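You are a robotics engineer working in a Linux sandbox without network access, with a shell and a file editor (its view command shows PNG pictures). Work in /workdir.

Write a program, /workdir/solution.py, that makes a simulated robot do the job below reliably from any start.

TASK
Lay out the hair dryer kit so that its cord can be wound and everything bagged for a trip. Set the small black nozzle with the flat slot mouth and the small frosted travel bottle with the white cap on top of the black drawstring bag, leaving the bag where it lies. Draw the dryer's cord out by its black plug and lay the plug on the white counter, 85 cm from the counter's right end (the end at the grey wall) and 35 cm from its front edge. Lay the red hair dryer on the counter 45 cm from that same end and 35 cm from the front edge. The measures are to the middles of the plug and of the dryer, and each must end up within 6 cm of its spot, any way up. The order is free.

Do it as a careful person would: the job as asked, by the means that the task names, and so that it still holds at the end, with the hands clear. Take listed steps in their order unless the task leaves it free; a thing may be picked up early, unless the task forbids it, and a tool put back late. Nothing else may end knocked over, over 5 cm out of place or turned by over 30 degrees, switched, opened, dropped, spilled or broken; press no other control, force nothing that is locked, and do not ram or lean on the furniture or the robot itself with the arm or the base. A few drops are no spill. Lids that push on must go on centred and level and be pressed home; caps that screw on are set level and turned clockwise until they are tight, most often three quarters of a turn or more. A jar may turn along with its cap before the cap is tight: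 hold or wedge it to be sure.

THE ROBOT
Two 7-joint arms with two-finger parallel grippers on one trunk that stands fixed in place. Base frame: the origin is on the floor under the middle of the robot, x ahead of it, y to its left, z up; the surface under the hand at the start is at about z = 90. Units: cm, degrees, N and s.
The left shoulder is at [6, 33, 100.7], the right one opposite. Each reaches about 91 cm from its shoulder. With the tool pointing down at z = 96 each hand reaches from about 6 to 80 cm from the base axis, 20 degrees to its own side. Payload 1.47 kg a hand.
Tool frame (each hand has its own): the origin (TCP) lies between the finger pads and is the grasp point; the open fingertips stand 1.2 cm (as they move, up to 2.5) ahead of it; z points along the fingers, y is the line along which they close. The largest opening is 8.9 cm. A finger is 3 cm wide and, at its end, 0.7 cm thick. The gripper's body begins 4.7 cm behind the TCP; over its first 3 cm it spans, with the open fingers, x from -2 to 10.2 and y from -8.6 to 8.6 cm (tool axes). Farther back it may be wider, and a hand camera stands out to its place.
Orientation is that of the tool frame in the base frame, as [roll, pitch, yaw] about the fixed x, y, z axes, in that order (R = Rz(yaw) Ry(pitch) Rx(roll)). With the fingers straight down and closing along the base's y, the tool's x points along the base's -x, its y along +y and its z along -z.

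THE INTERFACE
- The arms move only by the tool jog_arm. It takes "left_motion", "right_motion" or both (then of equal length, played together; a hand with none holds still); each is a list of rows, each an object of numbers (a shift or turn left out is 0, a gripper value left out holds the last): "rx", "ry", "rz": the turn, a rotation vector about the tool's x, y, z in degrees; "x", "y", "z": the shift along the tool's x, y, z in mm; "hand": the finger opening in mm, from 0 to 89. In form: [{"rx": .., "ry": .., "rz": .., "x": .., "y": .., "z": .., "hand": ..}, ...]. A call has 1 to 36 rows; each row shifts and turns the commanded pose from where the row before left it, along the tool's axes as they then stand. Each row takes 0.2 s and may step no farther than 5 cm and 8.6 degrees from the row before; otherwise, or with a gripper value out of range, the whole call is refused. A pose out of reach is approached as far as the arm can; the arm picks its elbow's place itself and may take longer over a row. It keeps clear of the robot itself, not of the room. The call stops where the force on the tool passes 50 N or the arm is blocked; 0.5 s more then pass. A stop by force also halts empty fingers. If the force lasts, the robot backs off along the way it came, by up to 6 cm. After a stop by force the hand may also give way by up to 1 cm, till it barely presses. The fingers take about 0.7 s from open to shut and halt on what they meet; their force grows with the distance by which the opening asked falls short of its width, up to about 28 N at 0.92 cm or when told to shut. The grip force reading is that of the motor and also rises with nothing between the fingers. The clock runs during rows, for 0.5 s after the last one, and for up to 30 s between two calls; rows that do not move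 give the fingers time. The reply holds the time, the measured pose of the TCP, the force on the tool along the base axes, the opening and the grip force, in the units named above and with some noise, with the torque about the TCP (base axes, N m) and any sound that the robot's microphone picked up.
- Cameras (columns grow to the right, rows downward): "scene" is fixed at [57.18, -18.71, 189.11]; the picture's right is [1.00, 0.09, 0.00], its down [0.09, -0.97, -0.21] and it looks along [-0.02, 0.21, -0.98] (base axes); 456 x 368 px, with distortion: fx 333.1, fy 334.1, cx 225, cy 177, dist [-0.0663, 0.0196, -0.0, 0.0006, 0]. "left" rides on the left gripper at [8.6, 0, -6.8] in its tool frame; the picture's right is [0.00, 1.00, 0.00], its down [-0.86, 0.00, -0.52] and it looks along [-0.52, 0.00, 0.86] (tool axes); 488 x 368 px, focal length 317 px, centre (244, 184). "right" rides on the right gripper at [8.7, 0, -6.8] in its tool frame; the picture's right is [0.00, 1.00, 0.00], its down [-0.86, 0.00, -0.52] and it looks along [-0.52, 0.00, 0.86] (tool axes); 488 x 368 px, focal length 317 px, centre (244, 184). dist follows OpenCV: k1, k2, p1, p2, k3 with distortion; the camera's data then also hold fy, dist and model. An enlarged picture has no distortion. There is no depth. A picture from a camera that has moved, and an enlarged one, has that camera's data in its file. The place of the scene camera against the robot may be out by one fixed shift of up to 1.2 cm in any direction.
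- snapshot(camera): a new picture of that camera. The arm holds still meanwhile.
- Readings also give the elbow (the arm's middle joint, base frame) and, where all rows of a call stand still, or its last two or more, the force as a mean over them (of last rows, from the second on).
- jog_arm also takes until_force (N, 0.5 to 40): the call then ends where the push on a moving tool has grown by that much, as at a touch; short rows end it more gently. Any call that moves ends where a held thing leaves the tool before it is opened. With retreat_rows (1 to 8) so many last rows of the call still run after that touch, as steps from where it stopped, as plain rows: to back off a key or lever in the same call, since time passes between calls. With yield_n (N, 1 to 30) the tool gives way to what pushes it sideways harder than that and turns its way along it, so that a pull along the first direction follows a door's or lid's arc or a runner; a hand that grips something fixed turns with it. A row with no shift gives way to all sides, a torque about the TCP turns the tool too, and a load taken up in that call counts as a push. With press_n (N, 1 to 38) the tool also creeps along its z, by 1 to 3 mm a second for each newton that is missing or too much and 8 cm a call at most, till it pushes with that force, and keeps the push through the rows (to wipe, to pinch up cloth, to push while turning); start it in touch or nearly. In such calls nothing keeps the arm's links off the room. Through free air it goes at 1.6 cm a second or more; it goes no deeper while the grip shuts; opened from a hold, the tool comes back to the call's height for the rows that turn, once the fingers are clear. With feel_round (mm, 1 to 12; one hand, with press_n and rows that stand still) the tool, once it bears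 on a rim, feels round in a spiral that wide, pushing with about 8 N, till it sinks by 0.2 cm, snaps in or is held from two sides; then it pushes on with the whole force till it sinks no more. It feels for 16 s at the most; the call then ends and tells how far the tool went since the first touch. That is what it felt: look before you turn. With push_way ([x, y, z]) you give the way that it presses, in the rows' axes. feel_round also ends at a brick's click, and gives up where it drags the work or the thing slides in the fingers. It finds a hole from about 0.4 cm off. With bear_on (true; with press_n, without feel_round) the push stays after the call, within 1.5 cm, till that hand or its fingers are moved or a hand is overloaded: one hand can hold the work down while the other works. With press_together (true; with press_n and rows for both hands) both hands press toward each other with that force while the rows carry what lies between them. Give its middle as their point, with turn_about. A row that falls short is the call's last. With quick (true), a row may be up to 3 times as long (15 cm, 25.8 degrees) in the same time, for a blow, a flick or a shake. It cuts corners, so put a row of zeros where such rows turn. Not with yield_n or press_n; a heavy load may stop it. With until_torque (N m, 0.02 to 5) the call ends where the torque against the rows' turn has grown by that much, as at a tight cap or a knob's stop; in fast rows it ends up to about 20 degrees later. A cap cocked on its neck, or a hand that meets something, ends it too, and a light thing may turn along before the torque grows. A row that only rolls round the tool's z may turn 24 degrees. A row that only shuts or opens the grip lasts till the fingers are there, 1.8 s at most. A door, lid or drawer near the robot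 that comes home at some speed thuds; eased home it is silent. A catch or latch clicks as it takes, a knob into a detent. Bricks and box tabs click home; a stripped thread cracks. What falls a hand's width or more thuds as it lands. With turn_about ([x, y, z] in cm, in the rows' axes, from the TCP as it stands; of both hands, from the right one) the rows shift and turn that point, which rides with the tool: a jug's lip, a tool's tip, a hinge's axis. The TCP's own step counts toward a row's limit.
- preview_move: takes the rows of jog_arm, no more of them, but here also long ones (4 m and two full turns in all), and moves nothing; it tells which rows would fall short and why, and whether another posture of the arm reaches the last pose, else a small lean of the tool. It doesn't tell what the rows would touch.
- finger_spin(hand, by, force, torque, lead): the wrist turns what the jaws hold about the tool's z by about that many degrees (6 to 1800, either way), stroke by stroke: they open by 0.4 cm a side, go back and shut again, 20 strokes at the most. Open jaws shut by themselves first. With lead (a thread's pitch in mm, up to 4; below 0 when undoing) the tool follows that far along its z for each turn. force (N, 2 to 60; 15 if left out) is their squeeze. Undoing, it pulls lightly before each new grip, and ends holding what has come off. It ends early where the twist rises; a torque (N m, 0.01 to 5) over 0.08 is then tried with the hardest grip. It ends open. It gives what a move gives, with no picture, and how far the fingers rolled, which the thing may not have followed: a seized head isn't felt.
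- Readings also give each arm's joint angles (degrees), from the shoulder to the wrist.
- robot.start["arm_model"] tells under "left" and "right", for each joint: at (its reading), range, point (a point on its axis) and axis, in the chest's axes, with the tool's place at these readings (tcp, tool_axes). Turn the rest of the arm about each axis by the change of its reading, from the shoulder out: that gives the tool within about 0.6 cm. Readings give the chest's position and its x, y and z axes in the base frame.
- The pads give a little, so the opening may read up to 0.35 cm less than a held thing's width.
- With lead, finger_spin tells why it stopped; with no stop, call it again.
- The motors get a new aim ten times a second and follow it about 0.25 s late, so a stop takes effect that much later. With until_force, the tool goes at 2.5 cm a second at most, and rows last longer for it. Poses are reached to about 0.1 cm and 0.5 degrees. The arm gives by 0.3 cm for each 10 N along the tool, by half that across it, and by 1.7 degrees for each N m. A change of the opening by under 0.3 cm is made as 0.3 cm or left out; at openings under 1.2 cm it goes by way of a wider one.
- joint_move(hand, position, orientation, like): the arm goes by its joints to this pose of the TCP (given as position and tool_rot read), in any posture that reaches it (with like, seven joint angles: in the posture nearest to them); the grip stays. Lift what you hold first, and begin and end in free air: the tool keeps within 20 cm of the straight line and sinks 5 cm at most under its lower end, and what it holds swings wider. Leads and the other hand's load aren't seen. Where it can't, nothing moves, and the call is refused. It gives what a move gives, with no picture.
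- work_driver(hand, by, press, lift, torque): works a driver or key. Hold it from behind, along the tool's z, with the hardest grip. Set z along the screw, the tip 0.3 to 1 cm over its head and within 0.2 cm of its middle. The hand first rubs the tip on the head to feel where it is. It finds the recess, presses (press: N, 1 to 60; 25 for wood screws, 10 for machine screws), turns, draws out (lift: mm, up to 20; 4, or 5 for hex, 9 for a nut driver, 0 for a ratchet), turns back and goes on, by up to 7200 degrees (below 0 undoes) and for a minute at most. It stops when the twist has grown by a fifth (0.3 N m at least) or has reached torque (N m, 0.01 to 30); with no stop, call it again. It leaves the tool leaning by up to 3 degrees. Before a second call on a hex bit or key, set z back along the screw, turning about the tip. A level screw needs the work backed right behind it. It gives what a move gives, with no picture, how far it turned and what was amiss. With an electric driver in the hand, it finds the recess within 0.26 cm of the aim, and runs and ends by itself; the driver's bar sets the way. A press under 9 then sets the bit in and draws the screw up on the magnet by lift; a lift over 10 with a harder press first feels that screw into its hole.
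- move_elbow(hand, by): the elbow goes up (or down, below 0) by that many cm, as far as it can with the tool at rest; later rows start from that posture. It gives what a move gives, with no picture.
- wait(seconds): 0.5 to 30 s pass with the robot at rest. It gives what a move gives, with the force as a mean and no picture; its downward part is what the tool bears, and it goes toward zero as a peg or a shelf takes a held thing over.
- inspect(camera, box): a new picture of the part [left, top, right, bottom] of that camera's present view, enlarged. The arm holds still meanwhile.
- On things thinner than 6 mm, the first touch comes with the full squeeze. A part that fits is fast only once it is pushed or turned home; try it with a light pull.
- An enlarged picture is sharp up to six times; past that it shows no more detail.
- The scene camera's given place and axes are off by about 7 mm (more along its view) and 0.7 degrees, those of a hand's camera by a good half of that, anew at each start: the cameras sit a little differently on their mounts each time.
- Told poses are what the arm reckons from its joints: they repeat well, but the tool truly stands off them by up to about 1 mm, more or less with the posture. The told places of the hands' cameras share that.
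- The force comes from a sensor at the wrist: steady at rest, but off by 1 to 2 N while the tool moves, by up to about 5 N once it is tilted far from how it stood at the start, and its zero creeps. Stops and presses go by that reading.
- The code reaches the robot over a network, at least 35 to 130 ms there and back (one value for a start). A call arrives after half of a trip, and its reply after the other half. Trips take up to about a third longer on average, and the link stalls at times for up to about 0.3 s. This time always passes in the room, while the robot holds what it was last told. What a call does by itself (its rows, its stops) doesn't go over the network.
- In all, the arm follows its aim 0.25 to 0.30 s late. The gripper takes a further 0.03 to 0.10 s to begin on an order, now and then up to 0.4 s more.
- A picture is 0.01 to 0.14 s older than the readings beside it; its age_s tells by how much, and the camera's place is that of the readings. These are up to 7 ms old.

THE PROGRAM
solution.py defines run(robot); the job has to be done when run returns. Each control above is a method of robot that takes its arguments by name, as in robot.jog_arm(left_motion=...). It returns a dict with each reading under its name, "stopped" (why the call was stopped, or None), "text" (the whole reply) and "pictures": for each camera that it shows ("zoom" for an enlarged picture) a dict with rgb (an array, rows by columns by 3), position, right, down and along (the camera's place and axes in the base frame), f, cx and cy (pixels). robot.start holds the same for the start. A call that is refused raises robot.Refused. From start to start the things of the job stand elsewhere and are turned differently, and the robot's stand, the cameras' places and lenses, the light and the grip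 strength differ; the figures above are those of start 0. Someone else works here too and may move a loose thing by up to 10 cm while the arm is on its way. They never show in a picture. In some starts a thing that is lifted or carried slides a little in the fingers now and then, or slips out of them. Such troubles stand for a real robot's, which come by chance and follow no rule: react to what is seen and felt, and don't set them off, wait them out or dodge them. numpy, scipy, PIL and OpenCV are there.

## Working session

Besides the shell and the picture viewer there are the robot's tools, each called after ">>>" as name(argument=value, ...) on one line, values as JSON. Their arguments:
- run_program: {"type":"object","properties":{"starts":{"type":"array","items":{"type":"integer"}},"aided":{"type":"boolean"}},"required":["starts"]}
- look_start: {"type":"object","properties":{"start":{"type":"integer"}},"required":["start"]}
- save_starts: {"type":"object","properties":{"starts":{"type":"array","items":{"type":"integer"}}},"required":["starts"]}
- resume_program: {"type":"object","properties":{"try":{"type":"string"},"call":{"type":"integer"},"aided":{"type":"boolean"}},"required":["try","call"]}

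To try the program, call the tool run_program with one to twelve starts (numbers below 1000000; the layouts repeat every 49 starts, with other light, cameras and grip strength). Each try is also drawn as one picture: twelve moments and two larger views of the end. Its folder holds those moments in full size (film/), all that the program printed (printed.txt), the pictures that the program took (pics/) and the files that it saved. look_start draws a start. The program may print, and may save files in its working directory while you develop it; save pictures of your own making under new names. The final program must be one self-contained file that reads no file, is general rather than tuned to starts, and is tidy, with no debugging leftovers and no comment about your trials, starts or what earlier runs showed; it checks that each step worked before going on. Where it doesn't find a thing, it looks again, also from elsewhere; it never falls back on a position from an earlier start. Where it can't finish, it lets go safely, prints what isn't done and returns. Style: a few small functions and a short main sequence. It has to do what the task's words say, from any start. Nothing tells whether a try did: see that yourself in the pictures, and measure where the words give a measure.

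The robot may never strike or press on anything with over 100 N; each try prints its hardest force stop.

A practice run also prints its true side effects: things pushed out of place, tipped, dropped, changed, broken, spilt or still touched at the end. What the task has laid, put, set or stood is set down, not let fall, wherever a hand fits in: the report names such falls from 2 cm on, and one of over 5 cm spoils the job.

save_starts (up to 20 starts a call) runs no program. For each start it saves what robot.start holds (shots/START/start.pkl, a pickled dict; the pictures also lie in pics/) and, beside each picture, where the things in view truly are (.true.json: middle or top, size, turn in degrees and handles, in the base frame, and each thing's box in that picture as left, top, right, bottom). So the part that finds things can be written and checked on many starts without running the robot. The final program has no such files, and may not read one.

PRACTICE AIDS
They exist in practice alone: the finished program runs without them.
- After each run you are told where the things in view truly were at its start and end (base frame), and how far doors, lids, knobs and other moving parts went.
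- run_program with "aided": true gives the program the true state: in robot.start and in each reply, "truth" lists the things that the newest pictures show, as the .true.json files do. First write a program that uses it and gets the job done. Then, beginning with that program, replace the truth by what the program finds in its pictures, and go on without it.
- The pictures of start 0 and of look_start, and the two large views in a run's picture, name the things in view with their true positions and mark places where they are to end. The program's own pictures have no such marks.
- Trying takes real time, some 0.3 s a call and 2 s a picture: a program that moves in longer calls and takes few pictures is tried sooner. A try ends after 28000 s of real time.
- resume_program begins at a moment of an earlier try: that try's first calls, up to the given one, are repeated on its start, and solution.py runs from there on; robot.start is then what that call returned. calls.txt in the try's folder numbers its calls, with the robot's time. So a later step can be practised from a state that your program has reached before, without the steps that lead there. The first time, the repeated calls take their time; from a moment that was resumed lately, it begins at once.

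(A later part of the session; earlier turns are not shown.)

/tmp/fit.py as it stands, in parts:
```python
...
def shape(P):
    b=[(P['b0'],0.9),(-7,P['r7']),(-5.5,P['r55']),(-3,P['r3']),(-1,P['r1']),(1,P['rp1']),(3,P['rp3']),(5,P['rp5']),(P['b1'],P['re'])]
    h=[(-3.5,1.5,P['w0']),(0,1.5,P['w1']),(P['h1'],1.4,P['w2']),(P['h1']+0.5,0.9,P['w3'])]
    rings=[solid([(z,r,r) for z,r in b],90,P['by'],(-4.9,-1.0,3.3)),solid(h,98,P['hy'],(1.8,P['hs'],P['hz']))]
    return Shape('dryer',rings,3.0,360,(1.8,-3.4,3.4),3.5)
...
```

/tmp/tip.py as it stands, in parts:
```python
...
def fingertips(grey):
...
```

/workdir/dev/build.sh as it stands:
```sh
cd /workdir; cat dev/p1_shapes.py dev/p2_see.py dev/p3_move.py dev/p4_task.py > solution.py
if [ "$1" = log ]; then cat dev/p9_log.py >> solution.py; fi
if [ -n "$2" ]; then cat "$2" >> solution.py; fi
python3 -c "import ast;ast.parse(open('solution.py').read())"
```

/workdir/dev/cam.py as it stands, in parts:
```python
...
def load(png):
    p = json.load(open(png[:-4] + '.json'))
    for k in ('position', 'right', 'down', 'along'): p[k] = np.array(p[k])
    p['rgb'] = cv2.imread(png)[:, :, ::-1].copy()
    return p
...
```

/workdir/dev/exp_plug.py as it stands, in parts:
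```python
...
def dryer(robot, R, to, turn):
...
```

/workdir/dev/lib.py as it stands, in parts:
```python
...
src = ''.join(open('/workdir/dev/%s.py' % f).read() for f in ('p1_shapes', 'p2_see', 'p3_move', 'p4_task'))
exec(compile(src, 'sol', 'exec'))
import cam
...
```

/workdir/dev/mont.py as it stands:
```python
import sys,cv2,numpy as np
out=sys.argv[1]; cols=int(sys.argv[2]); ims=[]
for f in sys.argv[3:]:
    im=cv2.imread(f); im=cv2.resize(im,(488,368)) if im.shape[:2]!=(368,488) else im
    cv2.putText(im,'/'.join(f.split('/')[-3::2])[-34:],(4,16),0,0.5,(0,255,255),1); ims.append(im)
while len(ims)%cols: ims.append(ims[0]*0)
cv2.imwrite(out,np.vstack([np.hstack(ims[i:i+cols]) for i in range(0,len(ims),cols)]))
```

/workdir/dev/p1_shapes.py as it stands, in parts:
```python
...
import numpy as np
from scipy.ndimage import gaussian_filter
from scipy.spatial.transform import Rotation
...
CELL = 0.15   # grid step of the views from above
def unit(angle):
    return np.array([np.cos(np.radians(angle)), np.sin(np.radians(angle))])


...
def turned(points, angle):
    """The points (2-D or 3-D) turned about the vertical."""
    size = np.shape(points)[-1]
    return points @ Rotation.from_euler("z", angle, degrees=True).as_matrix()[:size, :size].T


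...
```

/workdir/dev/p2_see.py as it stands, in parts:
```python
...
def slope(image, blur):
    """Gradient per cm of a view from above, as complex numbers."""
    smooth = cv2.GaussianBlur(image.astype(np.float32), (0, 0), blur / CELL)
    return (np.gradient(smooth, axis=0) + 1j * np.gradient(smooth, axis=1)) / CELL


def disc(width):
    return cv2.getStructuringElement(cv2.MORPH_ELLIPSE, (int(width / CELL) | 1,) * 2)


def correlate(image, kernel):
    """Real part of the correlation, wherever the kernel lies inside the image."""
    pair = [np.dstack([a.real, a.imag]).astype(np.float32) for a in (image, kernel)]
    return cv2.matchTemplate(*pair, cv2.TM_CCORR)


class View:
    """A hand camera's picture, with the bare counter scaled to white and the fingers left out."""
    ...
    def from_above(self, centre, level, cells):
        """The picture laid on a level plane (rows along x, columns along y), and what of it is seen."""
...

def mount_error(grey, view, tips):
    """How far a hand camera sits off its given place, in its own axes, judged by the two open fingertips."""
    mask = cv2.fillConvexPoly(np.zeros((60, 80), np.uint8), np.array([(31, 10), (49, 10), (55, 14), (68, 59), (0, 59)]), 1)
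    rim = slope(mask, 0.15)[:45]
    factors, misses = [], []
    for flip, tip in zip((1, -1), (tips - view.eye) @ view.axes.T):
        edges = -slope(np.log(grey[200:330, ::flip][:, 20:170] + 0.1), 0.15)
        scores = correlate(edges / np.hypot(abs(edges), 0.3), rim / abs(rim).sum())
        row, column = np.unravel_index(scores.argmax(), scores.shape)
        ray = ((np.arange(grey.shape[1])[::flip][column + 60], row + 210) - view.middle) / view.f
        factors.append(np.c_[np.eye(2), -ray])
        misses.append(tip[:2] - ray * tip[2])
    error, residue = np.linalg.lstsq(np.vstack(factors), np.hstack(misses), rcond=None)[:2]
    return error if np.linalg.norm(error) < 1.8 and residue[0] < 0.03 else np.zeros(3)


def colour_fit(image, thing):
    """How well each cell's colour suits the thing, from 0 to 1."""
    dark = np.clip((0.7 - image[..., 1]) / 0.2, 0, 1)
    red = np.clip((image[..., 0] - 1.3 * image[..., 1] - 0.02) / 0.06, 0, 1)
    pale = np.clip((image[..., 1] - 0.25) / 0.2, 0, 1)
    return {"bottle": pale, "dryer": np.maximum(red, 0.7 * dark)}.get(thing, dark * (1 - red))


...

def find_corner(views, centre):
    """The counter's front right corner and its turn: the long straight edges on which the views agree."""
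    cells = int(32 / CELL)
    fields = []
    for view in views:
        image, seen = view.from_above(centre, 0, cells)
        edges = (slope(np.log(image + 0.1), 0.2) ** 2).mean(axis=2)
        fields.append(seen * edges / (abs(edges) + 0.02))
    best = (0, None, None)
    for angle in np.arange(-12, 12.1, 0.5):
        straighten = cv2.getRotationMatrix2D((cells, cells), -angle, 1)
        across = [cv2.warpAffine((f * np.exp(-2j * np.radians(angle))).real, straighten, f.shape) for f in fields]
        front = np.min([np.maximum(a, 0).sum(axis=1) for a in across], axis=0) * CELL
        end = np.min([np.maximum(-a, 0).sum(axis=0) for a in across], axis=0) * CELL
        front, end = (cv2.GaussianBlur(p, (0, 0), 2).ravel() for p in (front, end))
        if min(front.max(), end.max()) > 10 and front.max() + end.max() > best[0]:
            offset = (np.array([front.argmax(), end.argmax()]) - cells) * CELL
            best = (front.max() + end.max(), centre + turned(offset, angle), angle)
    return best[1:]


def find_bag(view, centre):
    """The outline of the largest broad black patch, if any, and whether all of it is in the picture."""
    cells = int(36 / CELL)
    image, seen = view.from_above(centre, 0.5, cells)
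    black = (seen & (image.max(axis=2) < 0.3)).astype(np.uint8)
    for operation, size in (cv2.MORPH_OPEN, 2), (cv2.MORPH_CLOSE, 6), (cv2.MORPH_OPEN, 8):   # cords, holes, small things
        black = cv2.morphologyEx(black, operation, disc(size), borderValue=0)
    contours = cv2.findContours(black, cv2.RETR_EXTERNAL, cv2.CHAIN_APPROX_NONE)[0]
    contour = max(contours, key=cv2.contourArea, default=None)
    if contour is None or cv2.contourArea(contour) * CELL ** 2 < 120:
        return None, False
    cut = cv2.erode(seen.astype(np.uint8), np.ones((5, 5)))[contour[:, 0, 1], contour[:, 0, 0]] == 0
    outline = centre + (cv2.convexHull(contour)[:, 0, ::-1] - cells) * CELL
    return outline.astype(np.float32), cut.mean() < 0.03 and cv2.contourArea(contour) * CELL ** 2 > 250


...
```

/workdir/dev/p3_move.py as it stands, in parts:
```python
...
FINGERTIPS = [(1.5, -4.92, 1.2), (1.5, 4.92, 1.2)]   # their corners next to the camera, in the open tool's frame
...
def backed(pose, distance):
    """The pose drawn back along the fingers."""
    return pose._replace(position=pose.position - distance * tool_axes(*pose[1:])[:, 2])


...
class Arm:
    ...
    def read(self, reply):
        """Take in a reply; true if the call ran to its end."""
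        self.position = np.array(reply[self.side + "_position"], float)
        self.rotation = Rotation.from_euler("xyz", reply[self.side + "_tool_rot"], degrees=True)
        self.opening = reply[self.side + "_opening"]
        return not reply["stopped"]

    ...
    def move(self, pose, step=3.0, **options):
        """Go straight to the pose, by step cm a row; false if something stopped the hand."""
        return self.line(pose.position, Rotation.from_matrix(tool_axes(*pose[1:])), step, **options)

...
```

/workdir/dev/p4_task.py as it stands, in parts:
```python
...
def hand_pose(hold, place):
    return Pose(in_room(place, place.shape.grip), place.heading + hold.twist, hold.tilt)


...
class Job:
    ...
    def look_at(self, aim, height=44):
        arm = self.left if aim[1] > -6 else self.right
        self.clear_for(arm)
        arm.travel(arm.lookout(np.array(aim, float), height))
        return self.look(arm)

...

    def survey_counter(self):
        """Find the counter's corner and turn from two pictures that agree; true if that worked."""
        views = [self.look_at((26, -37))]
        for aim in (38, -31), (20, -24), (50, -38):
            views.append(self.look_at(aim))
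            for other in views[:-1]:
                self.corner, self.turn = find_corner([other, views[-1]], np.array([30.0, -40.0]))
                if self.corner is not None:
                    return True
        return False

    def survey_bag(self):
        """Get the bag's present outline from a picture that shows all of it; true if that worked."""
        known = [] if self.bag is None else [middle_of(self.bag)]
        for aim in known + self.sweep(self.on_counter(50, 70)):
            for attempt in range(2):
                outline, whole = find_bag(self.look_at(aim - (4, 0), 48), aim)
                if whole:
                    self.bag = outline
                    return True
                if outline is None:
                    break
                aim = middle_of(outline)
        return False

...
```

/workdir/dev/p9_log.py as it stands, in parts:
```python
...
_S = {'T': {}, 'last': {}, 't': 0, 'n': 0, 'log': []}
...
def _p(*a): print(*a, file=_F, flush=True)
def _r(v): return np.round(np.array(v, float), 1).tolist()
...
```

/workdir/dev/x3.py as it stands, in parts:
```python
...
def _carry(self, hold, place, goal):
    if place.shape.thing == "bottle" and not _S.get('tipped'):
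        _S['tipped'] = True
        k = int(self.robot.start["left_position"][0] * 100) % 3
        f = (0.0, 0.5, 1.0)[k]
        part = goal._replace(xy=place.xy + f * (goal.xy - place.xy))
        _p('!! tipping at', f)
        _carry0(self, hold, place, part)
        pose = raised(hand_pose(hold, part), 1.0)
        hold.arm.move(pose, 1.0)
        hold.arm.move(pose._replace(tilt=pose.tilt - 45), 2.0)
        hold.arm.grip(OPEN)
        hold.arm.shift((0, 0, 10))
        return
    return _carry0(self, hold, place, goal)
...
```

```bash
cd /workdir && python3 dev/brief.py 024 | grep -v "arm is stretched; short by [0-9.]* cm and 0.0 degrees)$" | cut -c1-420
```

```text
===== 024_start45 194 284.0 s joint_move counter [14.8, -55.0] 0.0 | p4.16
!! tipping at 0.5 c4.16 b[63.5,11.9,97.6]15/0
!! @47 left hand out of reach, approached as far as the arm can: row 1 (row 1: the arm is stretched; short by 2.2 cm and 0.0 degrees) b[64.0,11.2,92.1]74/90 | p4.05 c4.05 b[75.5,4.3,94.6]74/89 rel93.7 b[75.6,4.4,92.2]76/91 | p6.31 c6.31 n[72.5,-1.3,95.2]-163/1 rel95.0 n[72.3,-0.7,93.3]-161/9 | p3.56 c3.56 d[49.9,-10.1,94.6]117/98 p[25.6,8.7,90.8]123/93 rel93.4 d[50.0,-10.2,92.2]118/98 | p3.37 c3.37 p[49.7,30.2,93.4]6
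 cpu 44 lowest {'dryer': 1.41, 'nozzle': 1.24, 'bottle': 1.59, 'plug': 1.19}
===== 024_start46 196 277.8 s joint_move counter [15.4, -55.0] 0.5 | p4.07
!! tipping at 0.0 c4.07 b[60.4,1.1,97.7]128/0
!! @47 left hand out of reach, approached as far as the arm can: row 1 (row 1: the arm is stretched; short by 2.6 cm and 0.0 degrees) b[60.3,0.5,92.1]59/90 | p4.22 c4.22 b[75.3,5.2,94.6]40/90 rel93.6 b[75.6,5.7,92.2]56/90 | p6.31 c6.31 n[71.7,0.2,95.3]149/0 rel95.0 n[71.4,0.5,93.2]148/7 | p3.57 c3.57 d[50.0,-9.5,94.6]117/98 p[25.6,8.8,90.9]125/93 rel93.4 d[50.1,-9.6,92.3]118/98 | p3.34 c3.34 p[49.7,30.5,93.3]67/93 to
 cpu 44 lowest {'dryer': 1.44, 'nozzle': 1.3, 'bottle': 1.66, 'plug': 1.18}
===== 024_start53 199 308.1 s joint_move counter [19.8, -55.0] 0.0 | p4.16
!! tipping at 0.0 c4.16 b[65.2,23.0,97.7]44/0
!! @46 left hand out of reach, approached as far as the arm can: row 6 (row 6: the arm is stretched; short by 1.0 cm and 0.0 degrees) b[64.4,16.7,92.1]-102/90 | p4.08 c4.03 b[80.6,5.0,94.2]-112/88 touch93.97 touch93.96 touch93.95 rel94.0 b[80.6,5.0,92.2]-108/91
!! refused joint_move it found no way there; nothing moved
!! short @87 right [36.1, 22.6, 115.0] 327 45 by 3.4 cm 2.4 deg {} | p6.32 c6.32 n[77.9,-0.6,95.1]161/2 rel95.1 n[78.0,-0.4,93.2]156/8 | p3.55 c3.55 d[54.7,-9.8,94.7]117/98 p[30.8,9.0,90.9]122/93 touch95.76 touch93.61 touch93.53 rel93.5 d[54.8,-9.8,92.4]117/98 | p3.36 c3.36 p[54.6,30.2,93.3]66/93 touch92.83 touch92.83 touch92.83 rel92.8 p[54.8,30.7,90.9]60/93
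 cpu 46 lowest {'dryer': 1.53, 'nozzle': 1.26, 'bottle': 1.52, 'plug': 1.17}
===== 024_start55 309 456.2 s joint_move counter [14.0, -26.2] 1.0
  see @50 h43 r24 bottle OK 1 [52.1, 80.6] 87 score 0.94 err 86.1 dh -29 next 0.92
  see @53 h31 r11 bottle OK 1 [51.4, 78.8] 87 score 1.64 err 84.3 dh -29 next 1.58
  see @57 h24 r11 bottle OK 1 [55.3, 78.2] 0 score 1.53 err 83.6 dh 64 next 1.46
  see @63 h31 r11 bottle OK 1 [53.6, 83.6] 0 score 1.16 err 89.0 dh 64 next 1.03
  see @67 h24 r11 bottle OK 1 [52.6, 78.8] 87 score 1.47 err 84.3 dh -29 next 0.88
  see @73 h31 r11 bottle OK 1 [54.5, 76.0] 0 score 1.50 err 81.4 dh 64 next 1.37
  see @77 h24 r11 bottle OK 1 [52.1, 79.4] 90 score 1.94 err 84.9 dh -26 next 1.74
  see @83 h31 r11 bottle OK 1 [54.8, 75.7] 0 score 1.60 err 81.1 dh 64 next 1.47
  see @87 h24 r11 bottle OK 1 [51.5, 79.4] 90 score 1.80 err 84.9 dh -26 next 1.50
  see @93 h31 r11 bottle OK 1 [51.7, 79.4] 93 score 1.58 err 84.9 dh -23 next 1.52
  see @97 h24 r11 bottle OK 1 [51.4, 79.6] 93 score 1.36 err 85.1 dh -23 next 1.57
!! short @98 left [51.6, 75.8, 98.8] 93 35 by 3.3 cm 4.4 deg {}
  see @99 h21 r11 bottle OK 1 [50.0, 82.9] 90 score 2.01 err 88.5 dh -26 next 1.46
  see @105 h31 r11 bottle NO 1 [51.8, 80.2] 93 score 0.94 err 85.7 dh -23 next 0.88
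  see @109 h31 r11 bottle NO 0 [60.4, 90.8] 3 score 0.69 err 96.3 dh 0 next 0.61
  see @124 h43 r24 bottle OK 0 [53.6, 0.4] 3 score 1.03 err 6.2 dh 0 next 1.01 | p4.17
!! tipping at 0.0 c4.17 b[55.7,-5.6,97.7]-65/1
!! @147 left hand out of reach, approached as far as the arm can: row 1 (row 1: the arm is stretched; short by 2.5 cm and 0.0 degrees) b[55.8,-6.0,92.1]-120/90 | p4.17 c4.17 b[75.2,5.1,94.5]-122/91 rel93.7 b[75.5,5.6,92.2]-121/91 | p6.32 c6.32 n[72.0,0.5,95.3]-33/1 rel95.1 n[72.0,0.5,93.6]-34/2 | p3.35 c3.35 d[49.5,-18.1,92.1]109/98 p[47.4,59.4,93.3]61/97 touch92.76 touch92.76 touch92.76 rel92.8 p[47.4,59.4,90.9]61/9
 cpu 107 lowest {'nozzle': 1.27, 'bottle': 1.16, 'plug': 1.18}
===== 024_start57 198 284.8 s joint_move counter [15.6, -59.8] 0.5 | p4.16
!! tipping at 0.0 c4.16 b[36.1,5.3,97.6]-31/0 b[35.9,5.0,92.1]53/90 | p4.03 c4.03 b[75.8,-0.4,94.5]56/91 rel93.7 b[75.9,-0.3,92.2]56/91 | p6.34 c6.34 n[71.7,-5.1,95.3]143/1 rel95.1 n[71.5,-4.9,93.3]141/9 | p3.56 c3.56 d[50.3,-14.5,94.6]118/98 p[25.9,3.3,90.8]127/93 touch93.35 rel93.3 d[50.4,-14.7,92.3]118/98 | p3.37 c3.37 p[49.5,25.5,93.2]65/98 touch92.83 touch92.83 touch92.83 rel92.8 p[49.8,26.1,90.9]60/93
 cpu 45 lowest {'dryer': 1.55, 'nozzle': 1.21, 'bottle': 1.38, 'plug': 1.18}
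===== 024_start60 172 244.3 s joint_move counter [15.3, -54.8] 0.5 | p4.16
!! tipping at 0.5 c4.16 b[69.3,1.0,97.6]4/0
!! @43 left hand out of reach, approached as far as the arm can: row 7 (row 7: the arm is stretched; short by 0.1 cm and 4.0 degrees)
!! short @43 left [69.2, 1.0, 98.0] 327 -10 by 0.1 cm 14.3 deg {}
!! @47 left hand out of reach, approached as far as the arm can: row 1 (row 1: the arm is stretched; short by 2.4 cm and 0.0 degrees) b[70.3,0.1,92.2]62/90 | p6.33 c6.33 n[71.6,6.3,95.6]139/3 rel95.0 n[71.6,6.2,93.1]138/3 | p3.55 c3.55 d[50.0,-9.5,94.5]118/99 p[25.8,8.3,90.8]127/93 touch93.44 rel93.4 d[50.0,-9.6,92.3]119/98 | p3.36 c3.36 p[49.3,30.7,93.3]66/97 touch92.8 touch92.8 touch92.8 rel92.8 p[49.5,31.3,90.9]59
 cpu 41 lowest {'dryer': 1.5, 'nozzle': 1.28, 'bottle': 1.11, 'plug': 1.17}
```

```bash
cd /workdir && P=runs/024_start55/pics; ls $P | grep png | head -9 | tr '\n' ' '; head -12 runs/024_start55/calls.txt; python3 dev/mont.py /tmp/m.png 3 $(ls $P/*.png | sed -n 3,8p)
```

```text
000_left.png 000_right.png 000_scene.png 004_right.png 006_right.png 008_right.png 012_left.png 014_left.png 016_left.png 1 3.5 s joint_move
2 7.0 s joint_move
3 7.0 s snapshot
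4 8.2 s joint_move
5 8.3 s snapshot
6 9.8 s joint_move
7 9.8 s snapshot
8 11.7 s joint_move
9 13.1 s joint_move
10 13.2 s snapshot
11 14.5 s joint_move
12 14.6 s snapshot
```

View /tmp/m.png

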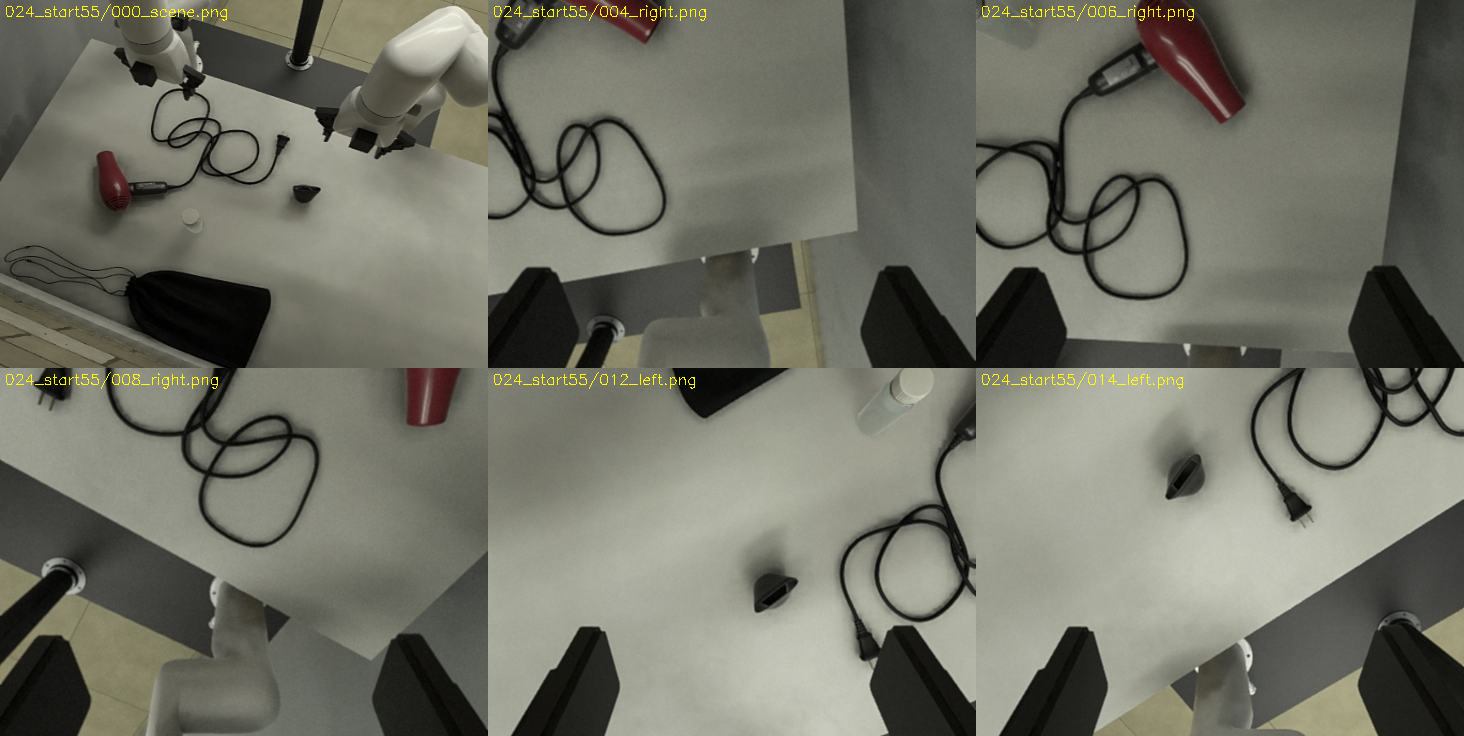

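```bash
cd /workdir && cat > dev/ev4.py <<'E'
import sys; exec(open('/workdir/dev/lib.py').read())
centre=np.array([30.,-40.]); cells=int(32/CELL)
def field(view,mode):
    image, seen = view.from_above(centre, 0, cells)
    if mode>=1:
        grey=image[...,1]
        things=(grey<0.5*cv2.morphologyEx(grey,cv2.MORPH_CLOSE,disc(2)))|(image[...,0]>1.5*grey+0.03)
        seen=seen&(cv2.dilate(things.astype(np.uint8),disc(2))==0)
    edges = (slope(np.log(image + 0.1), 0.2) ** 2).mean(axis=2)
    return seen * edges / (abs(edges) + (0.02 if mode<2 else 0.004 if mode==2 else 0.001))
rows=[]
for run in sorted(glob.glob('runs/0[12][0-9]_*')):
    if run<'runs/019' or not os.path.exists(run+'/truthlog.json'): continue
    log=json.load(open(run+'/truthlog.json'))
    c=[t for e in log for t in e['truth'] if t['name']=='white counter']
    c=np.array(c[0].get('top') or c[0]['centre'])[:2]-(34,66)
    pics=[f for f in sorted(glob.glob(run+'/pics/*right.png'))][1:3]
    V=[View(cam.load(f)) for f in pics]; r=[]
    for mode in 0,1,2,3:
        F=[field(v,mode).real for v in V]
        for k,(sg,ax) in enumerate(((1,1),(-1,0))):
            P=[cv2.GaussianBlur(np.maximum(sg*a,0).sum(axis=ax)*CELL,(0,0),2).ravel() for a in F]
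            pos=centre[k]+(np.arange(2*cells+1)-cells)*CELL; near=abs(pos-c[k])<1.5; far=abs(pos-c[k])>2.5
            r+=[P[0][near].max(),P[1][near].max(),np.min(P,0)[far].max()]
    rows.append((run,r))
R=np.array([r for _,r in rows]).reshape(len(rows),4,6)
np.set_printoptions(precision=1,suppress=True,linewidth=150)
print('cols: front v1 v2 false | end v1 v2 false')
for m in range(4):
    print('mode',m); print(np.percentile(R[:,m],[0,10,50,90,100],axis=0))
print([R[i] for i,(n,_) in enumerate(rows) if 'start55' in n][0])
E
export OMP_NUM_THREADS=1; python3 dev/ev4.py
```

```text
cols: front v1 v2 false | end v1 v2 false
mode 0
[[17.3 14.5  6.  19.1 21.3 10.1]
 [18.6 15.6  6.1 20.1 22.2 11.2]
 [19.7 16.2  6.6 23.3 23.1 13.3]
 [24.6 20.8  7.9 24.2 23.8 13.9]
 [27.8 21.2  8.  24.6 23.8 14.3]]
mode 1
[[11.3 11.5  2.2 19.1 21.   2.8]
 [17.1 13.   2.6 19.8 22.1  3.2]
 [18.8 15.   3.1 23.1 23.1  3.9]
 [21.2 16.1  3.6 23.9 23.7  5. ]
 [26.6 17.6  4.3 24.5 23.8  8. ]]
mode 2
[[12.6 12.9  4.7 22.  22.4  5.7]
 [19.9 14.2  5.7 22.4 24.3  6. ]
 [21.5 16.8  6.8 26.  25.   7.4]
 [24.5 18.2  7.7 26.8 25.4 10.1]
 [30.  20.   8.2 27.2 25.7 14.7]]
mode 3
[[13.3 13.5  7.9 23.4 22.9  8.1]
 [21.4 14.7  9.3 23.8 25.2  8.6]
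 [23.  17.8 10.6 27.3 25.8 10.2]
 [26.7 19.3 11.8 28.  26.2 13.8]
 [31.9 21.  13.3 28.3 26.5 18.2]]
[[19.8 14.5  6.4 24.2 23.4 13.6]
 [19.8 14.5  2.7 24.2 23.4  3.9]
 [22.6 17.   6.3 27.  25.4  8.6]
 [24.3 18.4 10.4 28.1 26.2 12. ]]
```

```bash
cd /workdir && tail -1 runs/024_start55/log.txt | cut -c1-400; cat > dev/ev5.py <<'E'
import sys; exec(open('/workdir/dev/lib.py').read())
run=sys.argv[1]
centre=np.array([30.,-40.]); cells=int(32/CELL)
p0=cam.load(run+'/pics/000_right.png'); v0=View(p0); br=v0.rgb.max(axis=2)
ax=np.array([p0['right'],p0['down'],p0['along']])
import pickle
st=json.load(open(run+'/pics/000_right.json')); print({k:v for k,v in st.items() if k not in('right','down','along')})
V=[]
for f in sorted(glob.glob(run+'/pics/*right.png'))[1:4]:
    view=View(cam.load(f)); V.append(view)
    image, seen = view.from_above(centre, 0, cells)
    edges = (slope(np.log(image + 0.1), 0.2) ** 2).mean(axis=2); a=(seen * edges / (abs(edges) + 0.02)).real
    for k,(sg,ax_) in enumerate(((1,1),(-1,0))):
        P=cv2.GaussianBlur(np.maximum(sg*a,0).sum(axis=ax_)*CELL,(0,0),2).ravel(); print('%.1f at %.2f'%(P.max(),centre[k]+(P.argmax()-cells)*CELL),end='   ')
    print(view.eye)
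print(find_corner(V[:2],centre))
cv2.imwrite('/tmp/m.png',np.hstack([np.clip(v.from_above(centre,0,cells)[0][::-1,::-1,::-1]*200,0,255) for v in V]))
E
python3 dev/ev5.py runs/024_start55
```

```text
mount {-17: [0.0, 0.0, 0.0], 19: [-0.42, -0.35, 0.52]}
{'position': [26.36, -17.42, 124.06], 'f': 316.7, 'cx': 244.0, 'cy': 184.0, 'age_s': 0.054}
19.8 at 14.10   24.2 at -55.00   [ 42.62 -40.34 134.14]
15.9 at 13.50   23.4 at -55.15   [ 43.27 -30.69 134.1 ]
25.6 at 13.95   12.7 at -26.35   [ 37.41 -12.73 134.09]
(None, None)[ WARN:0@0.509] global loadsave.cpp:1063 imwrite_ Unsupported depth image for selected encoder is fallbacked to CV_8U.
```

```bash
cd /workdir && grep -h "^mount" runs/019*/log.txt runs/02*/log.txt | grep -c . ; grep "^mount.*0.0, 0.0, 0.0" runs/019*/log.txt runs/02*/log.txt; cat > dev/ev6.py <<'E'
import sys; exec(open('/workdir/dev/lib.py').read().replace("exec(compile(src,","exec(compile(src.replace('    return error if','    _D.append((error,residue,np.array(_R)));_R.clear()\\n    return error if').replace('        factors.append','        _R.append((row,column,scores.max()))\\n        factors.append'),"))
_D=[];_R=[]
import pickle
np.set_printoptions(precision=3,suppress=True,linewidth=150)
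res=[]
for run in sorted(glob.glob('runs/019*')+glob.glob('runs/02*')):
  for side in 'left','right':
    fs=sorted(glob.glob(run+'/pics/*%s.png'%side)); p0=cam.load(fs[0]); v0=View(p0); br=v0.rgb.max(axis=2)
    s=run.split('start')[1]
    if not os.path.exists('shots/%s/start.pkl'%s): continue
    st=pickle.load(open('shots/%s/start.pkl'%s,'rb'))
    tips=np.array(st[side+'_position'])+Rotation.from_euler('xyz',st[side+'_tool_rot'],degrees=True).apply(FINGERTIPS)
    for f in fs[1:4]: br=np.maximum(br,View(cam.load(f)).rgb.max(axis=2))
    mount_error(br,v0,tips); res.append((np.linalg.norm(_D[-1][0]),_D[-1][1][0],run,side,_D[-1][0],_D[-1][2].ravel()))
for r in sorted(res,key=lambda r:-r[0])[:5]+sorted(res,key=lambda r:-r[1])[:5]: print(*r)
print(np.std([r[4] for r in res],0),np.mean([r[4] for r in res],0))
E
python3 dev/ev6.py
```

```text
43
runs/021_start50/log.txt:mount {-11: [0.09, 0.4, 0.09], 17: [0.0, 0.0, 0.0]}
runs/024_start55/log.txt:mount {-17: [0.0, 0.0, 0.0], 19: [-0.42, -0.35, 0.52]}
1.336197323154703 0.04370490138440969 runs/021_start50 left [ 0.844 -0.194 -1.018] [32.    26.     0.92  40.    67.     0.676]
1.1650002477737018 8.794458801700503e-05 runs/022_start34 right [-0.126  0.016  1.158] [40.    24.     0.884 40.    15.     0.809]
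1.073643338202451 1.5013484755337849e-05 runs/023_start45 right [ 0.246 -0.411  0.961] [51.    16.     0.867 51.    27.     0.914]
1.073643338202451 1.5013484755337849e-05 runs/024_start45 right [ 0.246 -0.411  0.961] [51.    16.     0.868 51.    27.     0.916]
0.9633762124880351 5.4150038508860334e-05 runs/020_start19 left [ 0.38 -0.38 -0.8 ] [42.    37.     0.9   42.    53.     0.778]
1.336197323154703 0.04370490138440969 runs/021_start50 left [ 0.844 -0.194 -1.018] [32.    26.     0.92  40.    67.     0.676]
0.9622406947359489 0.015679020727855684 runs/023_start44 left [ 0.737 -0.618 -0.019] [51.    16.     0.937 56.    55.     0.804]
0.7302613702324783 0.007858870892008088 runs/022_start30 left [0.426 0.385 0.451] [22.    15.     0.837 26.    40.     0.932]
0.4272412386533261 0.007637768094517093 runs/021_start29 left [0.236 0.113 0.338] [35.    25.     0.94  31.    34.     0.953]
0.9093526517338628 0.005122506940595635 runs/023_start48 left [ 0.61  -0.223  0.637] [44.     8.     0.783 47.    41.     0.92 ]
[0.264 0.307 0.425] [ 0.041 -0.114  0.08 ]
```

>>> save_starts(starts=[55])

```text
shots/55: start.pkl, pics/000_scene.true.json, pics/000_right.true.json, pics/000_left.true.json
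```

```bash
cd /workdir && cat >> dev/ev6.py <<'E'
print([r for r in res if 'start55' in r[2]])
ims=[]
for run,side in ('runs/024_start55','right'),('runs/021_start50','left'),('runs/023_start44','left'):
    fs=sorted(glob.glob(run+'/pics/*%s.png'%side)); br=np.max([View(cam.load(f)).rgb.max(axis=2) for f in fs[:8]],0)
    ims.append(cv2.resize(np.clip(br[190:340]*220,0,255).astype(np.uint8),None,fx=2,fy=2))
cv2.imwrite('/tmp/m.png',np.vstack(ims))
E
python3 dev/ev6.py | tail -1
```

```text
[(np.float64(0.7799868131425945), np.float64(0.004493156118859976), 'runs/024_start55', 'left', array([-0.435, -0.341,  0.551]), array([50.   , 41.   ,  0.944, 47.   , 11.   ,  0.86 ])), (np.float64(1.8073903045402941), np.float64(0.03055030886695228), 'runs/024_start55', 'right', array([ 0.291, -0.337,  1.752]), array([63.   ,  0.   ,  0.503, 54.   , 18.   ,  0.781]))]
```

View /tmp/m.png

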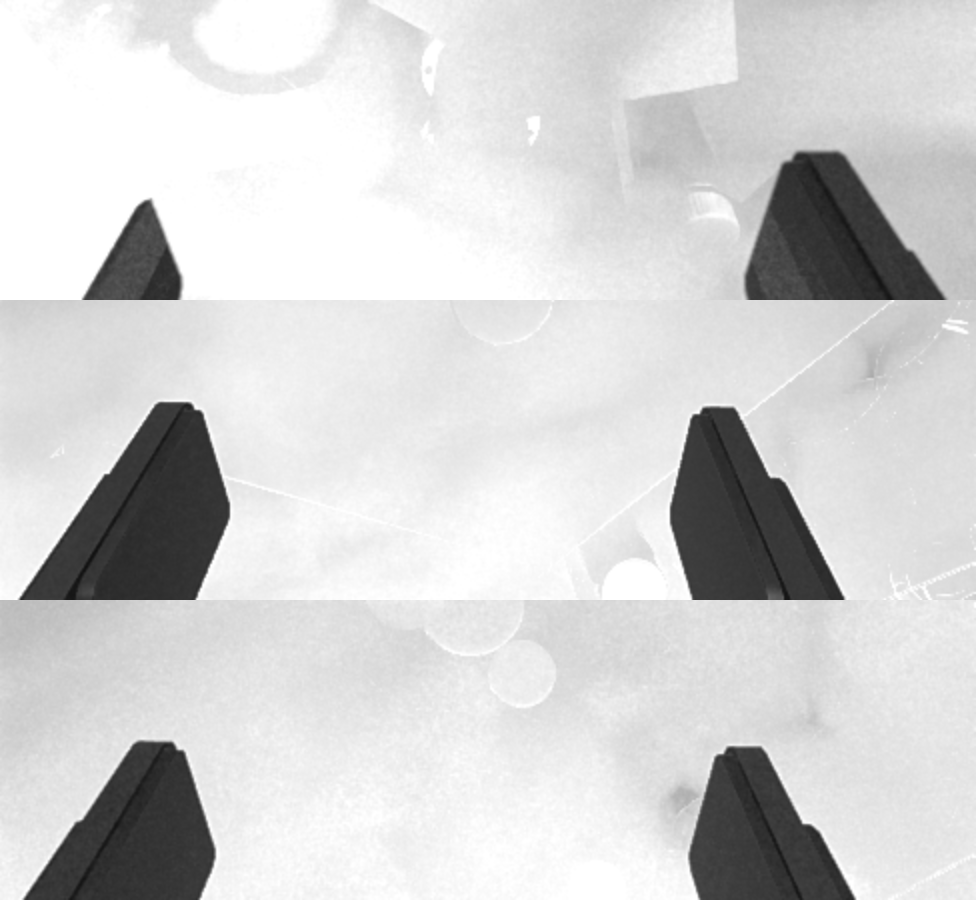

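```bash
cd /workdir && cat > dev/ev6.py <<'E'
import sys; exec(open('/workdir/dev/lib.py').read())
import pickle
np.set_printoptions(precision=3,suppress=True,linewidth=150)
def me(grey, view, tips, n):
    mask = cv2.fillConvexPoly(np.zeros((60, 80), np.uint8), np.array([(31, 10), (49, 10), (55, 14), (68, 59), (0, 59)]), 1)
    rim = slope(mask, 0.15)[:n, 15:65] if n<45 else slope(mask, 0.15)[:n]
    c0=25 if n<45 else 40
    factors, misses, R = [], [], []
    for flip, tip in zip((1, -1), (tips - view.eye) @ view.axes.T):
        edges = -slope(np.log(grey[200:330, ::flip][:, :200] + 0.1), 0.15)
        scores = correlate(edges / np.hypot(abs(edges), 0.3), rim / abs(rim).sum())
        row, column = np.unravel_index(scores.argmax(), scores.shape); R+=[row+210,column+c0,scores.max()]
        ray = ((np.arange(grey.shape[1])[::flip][column + c0], row + 210) - view.middle) / view.f
        factors.append(np.c_[np.eye(2), -ray])
        misses.append(tip[:2] - ray * tip[2])
    error, residue = np.linalg.lstsq(np.vstack(factors), np.hstack(misses), rcond=None)[:2]
    return error,residue[0],np.array(R)
D=[]; seen=set()
for run in sorted(glob.glob('runs/019*')+glob.glob('runs/02*')):
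  s=run.split('start')[1]
  if not os.path.exists('shots/%s/start.pkl'%s) or s in seen: continue
  seen.add(s); st=pickle.load(open('shots/%s/start.pkl'%s,'rb'))
  for side in 'left','right':
    fs=sorted(glob.glob(run+'/pics/*%s.png'%side)); v0=View(cam.load(fs[0])); br=v0.rgb.max(axis=2)
    tips=np.array(st[side+'_position'])+Rotation.from_euler('xyz',st[side+'_tool_rot'],degrees=True).apply(FINGERTIPS)
    for k,f in enumerate(fs[1:4]):
        br=np.maximum(br,View(cam.load(f)).rgb.max(axis=2)); D.append((s,side,k,br,v0,tips))
ref=None
for n in 45,35,28,22:
    res=[me(*d[3:],n) for d in D]; E=np.array([r[0] for r in res]); ref=E if ref is None else ref
    print('n',n,len(res),'residue pct',np.percentile([r[1] for r in res],[50,90,98,100]),'mean',E.mean(0),'std',E.std(0),'diff',np.median(E-ref,0))
    for i in np.argsort([-r[1] for r in res])[:5]: print('  ',D[i][:3],*res[i])
    for i in [i for i,d in enumerate(D) if d[:3] in(('55','right',1),('50','left',1))]: print('  *',D[i][:3],*res[i])
E
python3 dev/ev6.py
```

```text
n 45 216 residue pct [0.001 0.005 0.044 0.046] mean [ 0.039 -0.107  0.11 ] std [0.273 0.308 0.469] diff [0. 0. 0.]
   ('55', 'right', 1) [ 0.317 -0.35   1.805] 0.04550948317495392 [275.     58.      0.704 264.     78.      0.793]
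   ('55', 'right', 2) [ 0.317 -0.35   1.805] 0.04550948317495392 [275.     58.      0.704 264.     78.      0.781]
   ('55', 'right', 0) [ 0.317 -0.35   1.805] 0.04550948317495392 [275.     58.      0.699 264.     78.      0.808]
   ('50', 'left', 2) [ 0.844 -0.194 -1.018] 0.04370490138440969 [242.     86.      0.92  250.    127.      0.676]
   ('50', 'left', 1) [ 0.844 -0.194 -1.018] 0.04370490138440969 [242.     86.      0.921 250.    127.      0.673]
  * ('50', 'left', 1) [ 0.844 -0.194 -1.018] 0.04370490138440969 [242.     86.      0.921 250.    127.      0.673]
  * ('55', 'right', 1) [ 0.317 -0.35   1.805] 0.04550948317495392 [275.     58.      0.704 264.     78.      0.793]
n 35 216 residue pct [0.001 0.003 0.01  0.034] mean [ 0.041 -0.1    0.114] std [0.277 0.301 0.489] diff [0. 0. 0.]
   ('50', 'left', 2) [ 0.864 -0.184 -1.062] 0.033985485788406634 [242.     86.      0.917 249.    128.      0.679]
   ('50', 'left', 0) [ 0.864 -0.184 -1.062] 0.033985485788406634 [242.     86.      0.917 249.    128.      0.669]
   ('50', 'left', 1) [ 0.864 -0.184 -1.062] 0.033985485788406634 [242.     86.      0.917 249.    128.      0.678]
   ('44', 'left', 0) [ 0.737 -0.602 -0.021] 0.010347529116418112 [261.     76.      0.935 265.    115.      0.858]
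   ('44', 'left', 1) [ 0.737 -0.602 -0.021] 0.010347529116418112 [261.     76.      0.941 265.    115.      0.86 ]
  * ('50', 'left', 1) [ 0.864 -0.184 -1.062] 0.033985485788406634 [242.     86.      0.917 249.    128.      0.678]
  * ('55', 'right', 1) [ 0.483 -0.159  2.114] 0.002794788378911404 [267.     45.      0.688 264.     78.      0.801]
n 28 216 residue pct [0.001 0.004 0.008 0.01 ] mean [ 0.04  -0.099  0.114] std [0.277 0.3   0.49 ] diff [0. 0. 0.]
   ('44', 'left', 1) [ 0.737 -0.602 -0.021] 0.010347529116418112 [261.     76.      0.941 265.    115.      0.874]
   ('44', 'left', 2) [ 0.737 -0.602 -0.021] 0.010347529116418112 [261.     76.      0.941 265.    115.      0.878]
   ('44', 'left', 0) [ 0.737 -0.602 -0.021] 0.010347529116418112 [261.     76.      0.935 265.    115.      0.87 ]
   ('29', 'left', 1) [0.236 0.113 0.338] 0.007637768094517093 [245.     85.      0.95  241.     94.      0.948]
   ('29', 'left', 2) [0.236 0.113 0.338] 0.007637768094517093 [245.     85.      0.95  241.     94.      0.948]
  * ('50', 'left', 1) [ 0.886 -0.121 -1.11 ] 0.006851864979811763 [242.     86.      0.911 245.    129.      0.74 ]
  * ('55', 'right', 1) [ 0.47  -0.179  2.09 ] 0.001144916499178535 [267.     46.      0.753 265.     78.      0.838]
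n 22 216 residue pct [0.001 0.004 0.007 0.008] mean [ 0.04  -0.099  0.113] std [0.276 0.297 0.486] diff [0. 0. 0.]
   ('29', 'left', 1) [0.236 0.113 0.338] 0.007637768094517093 [245.     85.      0.953 241.     94.      0.945]
   ('29', 'left', 0) [0.236 0.113 0.338] 0.007637768094517093 [245.     85.      0.953 241.     94.      0.945]
   ('29', 'left', 2) [0.236 0.113 0.338] 0.007637768094517093 [245.     85.      0.954 241.     94.      0.945]
   ('50', 'left', 0) [ 0.865 -0.113 -1.068] 0.006805431447022336 [242.     86.      0.906 245.    128.      0.773]
   ('50', 'left', 2) [ 0.865 -0.113 -1.068] 0.006805431447022336 [242.     86.      0.903 245.    128.      0.794]
  * ('50', 'left', 1) [ 0.865 -0.113 -1.068] 0.006805431447022336 [242.     86.      0.903 245.    128.      0.798]
  * ('55', 'right', 1) [ 0.433 -0.184  2.019] 0.0002203980062199376 [266.     49.      0.826 265.     78.      0.862]
```

```bash
cd /workdir && python3 - <<'E'
p='/workdir/dev/p2_see.py'; s=open(p).read()
a=s.index('def mount_error'); b=s.index('def colour_fit')
s=s[:a]+'''def mount_error(grey, view, tips):
    """How far a hand camera sits off its given place, in its own axes, judged by the two open fingertips."""
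    outline = np.array([(16, 10), (34, 10), (40, 14), (42, 21), (9, 21)])   # in pixels; the tip is at (25, 10)
    rim = slope(cv2.fillConvexPoly(np.zeros((22, 50), np.uint8), outline, 1), 0.15)
    factors, misses = [], []
    for flip, tip in zip((1, -1), (tips - view.eye) @ view.axes.T):
        edges = -slope(np.log(grey[200:330, ::flip][:, :200] + 0.1), 0.15)
        scores = correlate(edges / np.hypot(abs(edges), 0.3), rim)
        row, column = np.unravel_index(scores.argmax(), scores.shape)
        ray = ((np.arange(grey.shape[1])[::flip][column + 25], row + 210) - view.middle) / view.f
        factors.append(np.c_[np.eye(2), -ray])
        misses.append(tip[:2] - ray * tip[2])
    error, residue = np.linalg.lstsq(np.vstack(factors), np.hstack(misses), rcond=None)[:2]
    return error if np.linalg.norm(error) < 2.8 and residue[0] < 0.03 else np.zeros(3)


'''+s[b:]
a=s.index('def find_corner'); b=s.index('def find_bag')
s=s[:a]+'''def room_edges(view, centre, cells):
    """Doubled edge directions at the counter's height, without those of cords and of the red dryer."""
    image, seen = view.from_above(centre, 0, cells)
    red, green = image[..., 0], image[..., 1]
    clutter = (green < 0.5 * cv2.morphologyEx(green, cv2.MORPH_CLOSE, disc(2))) | (red > 1.5 * green + 0.03)
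    edges = (slope(np.log(image + 0.1), 0.2) ** 2).mean(axis=2)
    return seen * (cv2.dilate(clutter.astype(np.uint8), disc(2)) == 0) * edges / (abs(edges) + 0.02)


def line_lengths(fields):
    """How much edge runs along each row in all views together; 0 unless two views show a long one there."""
    lengths = gaussian_filter(np.maximum(fields, 0).sum(axis=2) * CELL, (0, 2))
    return lengths.sum(axis=0) * ((maximum_filter1d(lengths, 11) > 11).sum(axis=0) >= 2)


def find_corner(views, centre):
    """The counter's front right corner and its turn, or None for both."""
    cells = int(32 / CELL)
    fields = [room_edges(view, centre, cells) for view in views]
    best = (0, None, None)
    for angle in np.arange(-12, 12.1, 0.5):
        straighten = cv2.getRotationMatrix2D((cells, cells), -angle, 1)
        across = [cv2.warpAffine((f * np.exp(-2j * np.radians(angle))).real, straighten, f.shape) for f in fields]
        front, end = line_lengths(across), line_lengths([-a.T for a in across])
        if front.max() * end.max() > best[0]:
            offset = (np.array([front.argmax(), end.argmax()]) - cells) * CELL
            best = (front.max() * end.max(), centre + turned(offset, angle), angle)
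    return best[1:]


'''+s[b:]
open(p,'w').write(s)
p='/workdir/dev/p1_shapes.py'; s=open(p).read()
s=s.replace('import gaussian_filter','import gaussian_filter, maximum_filter1d'); open(p,'w').write(s)
p='/workdir/dev/p4_task.py'; s=open(p).read()
a=s.index('    def survey_counter'); b=s.index('    def survey_bag')
s=s[:a]+'''    def survey_counter(self):
        """Find the counter's corner and turn, from more and more pictures; true if that worked."""
        views = [self.look_at(aim) for aim in ((26, -37), (38, -31))]
        for aim in (20, -24), (30, -44), (28, -18), (50, -38):
            views.append(self.look_at(aim))
            self.corner, self.turn = find_corner(views, np.array([30.0, -40.0]))
            if self.corner is not None:
                return True
        return False

'''+s[b:]
open(p,'w').write(s)
E
cat > dev/ev4.py <<'E'
import sys; exec(open('/workdir/dev/lib.py').read())
import pickle
centre=np.array([30.,-40.]); out=[]
for run in sorted(glob.glob('runs/019*')+glob.glob('runs/02*')):
    log=json.load(open(run+'/truthlog.json')); s=run.split('start')[1]
    c=[t for e in log for t in e['truth'] if t['name']=='white counter']
    c=np.array(c[0].get('top') or c[0]['centre'])[:2]-(34,66)
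    fs=sorted(glob.glob(run+'/pics/*right.png')); v0=View(cam.load(fs[0])); br=v0.rgb.max(axis=2); tips=None
    if os.path.exists('shots/%s/start.pkl'%s):
        st=pickle.load(open('shots/%s/start.pkl'%s,'rb'))
        tips=np.array(st['right_position'])+Rotation.from_euler('xyz',st['right_tool_rot'],degrees=True).apply(FINGERTIPS)
    V=[]
    for f in fs[1:4]:
        v=View(cam.load(f)); br=np.maximum(br,v.rgb.max(axis=2)); V.append(v)
        if tips is not None: v.eye+=mount_error(br,v0,tips)@v.axes
    k,t=find_corner(V,centre)
    if k is None: print(run,'none'); continue
    out.append(np.r_[k+turned(np.array([35,85.]),t)-c-(35,85),t])
    if np.linalg.norm(out[-1][:2])>1 or s=='55': print(run,out[-1],tips is not None)
print(len(out),np.mean(out,0),np.std(out,0))
E
export OMP_NUM_THREADS=1; python3 dev/ev4.py
```

```text
runs/021_start25 [-0.81572873  0.66373556  0.5       ] True
runs/024_start55 [-0.3   0.45  0.  ] True
43 [-0.03063403  0.22229672  0.01162791] [0.29688451 0.25467864 0.13155475]
```

```bash
cd /workdir && cat > dev/x4.py <<'E'

# experiment: the program's belief is shifted, as if each thing had been moved while the arm was on its way
_rng = np.random.default_rng()
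_transfer0, _close0 = Job.transfer, Job.close_in
def _shifted(place, lo, hi):
    d = _rng.uniform(lo, hi) * unit(_rng.uniform(0, 360)); _p('!! shifted', place.shape.thing, _r(d))
    return place._replace(xy=place.xy + d)
def _transfer(self, place):
    t = place.shape.thing
    if not _S.get('a' + t):
        _S['a' + t] = True; place = self.places[t] = _shifted(place, 6, 10)
    return _transfer0(self, place)
def _close(self, hold, place):
    place = _close0(self, hold, place)
    if place and not _S.get('b' + place.shape.thing):
        t = place.shape.thing
        _S['b' + t] = True; place = self.places[t] = _shifted(place, 3, 9)
        hold.arm.move(backed(hand_pose(hold, place), 14))
    return place
Job.transfer, Job.close_in = _transfer, _close
E
sh dev/build.sh log dev/x4.py
```

```text
(no output)
```

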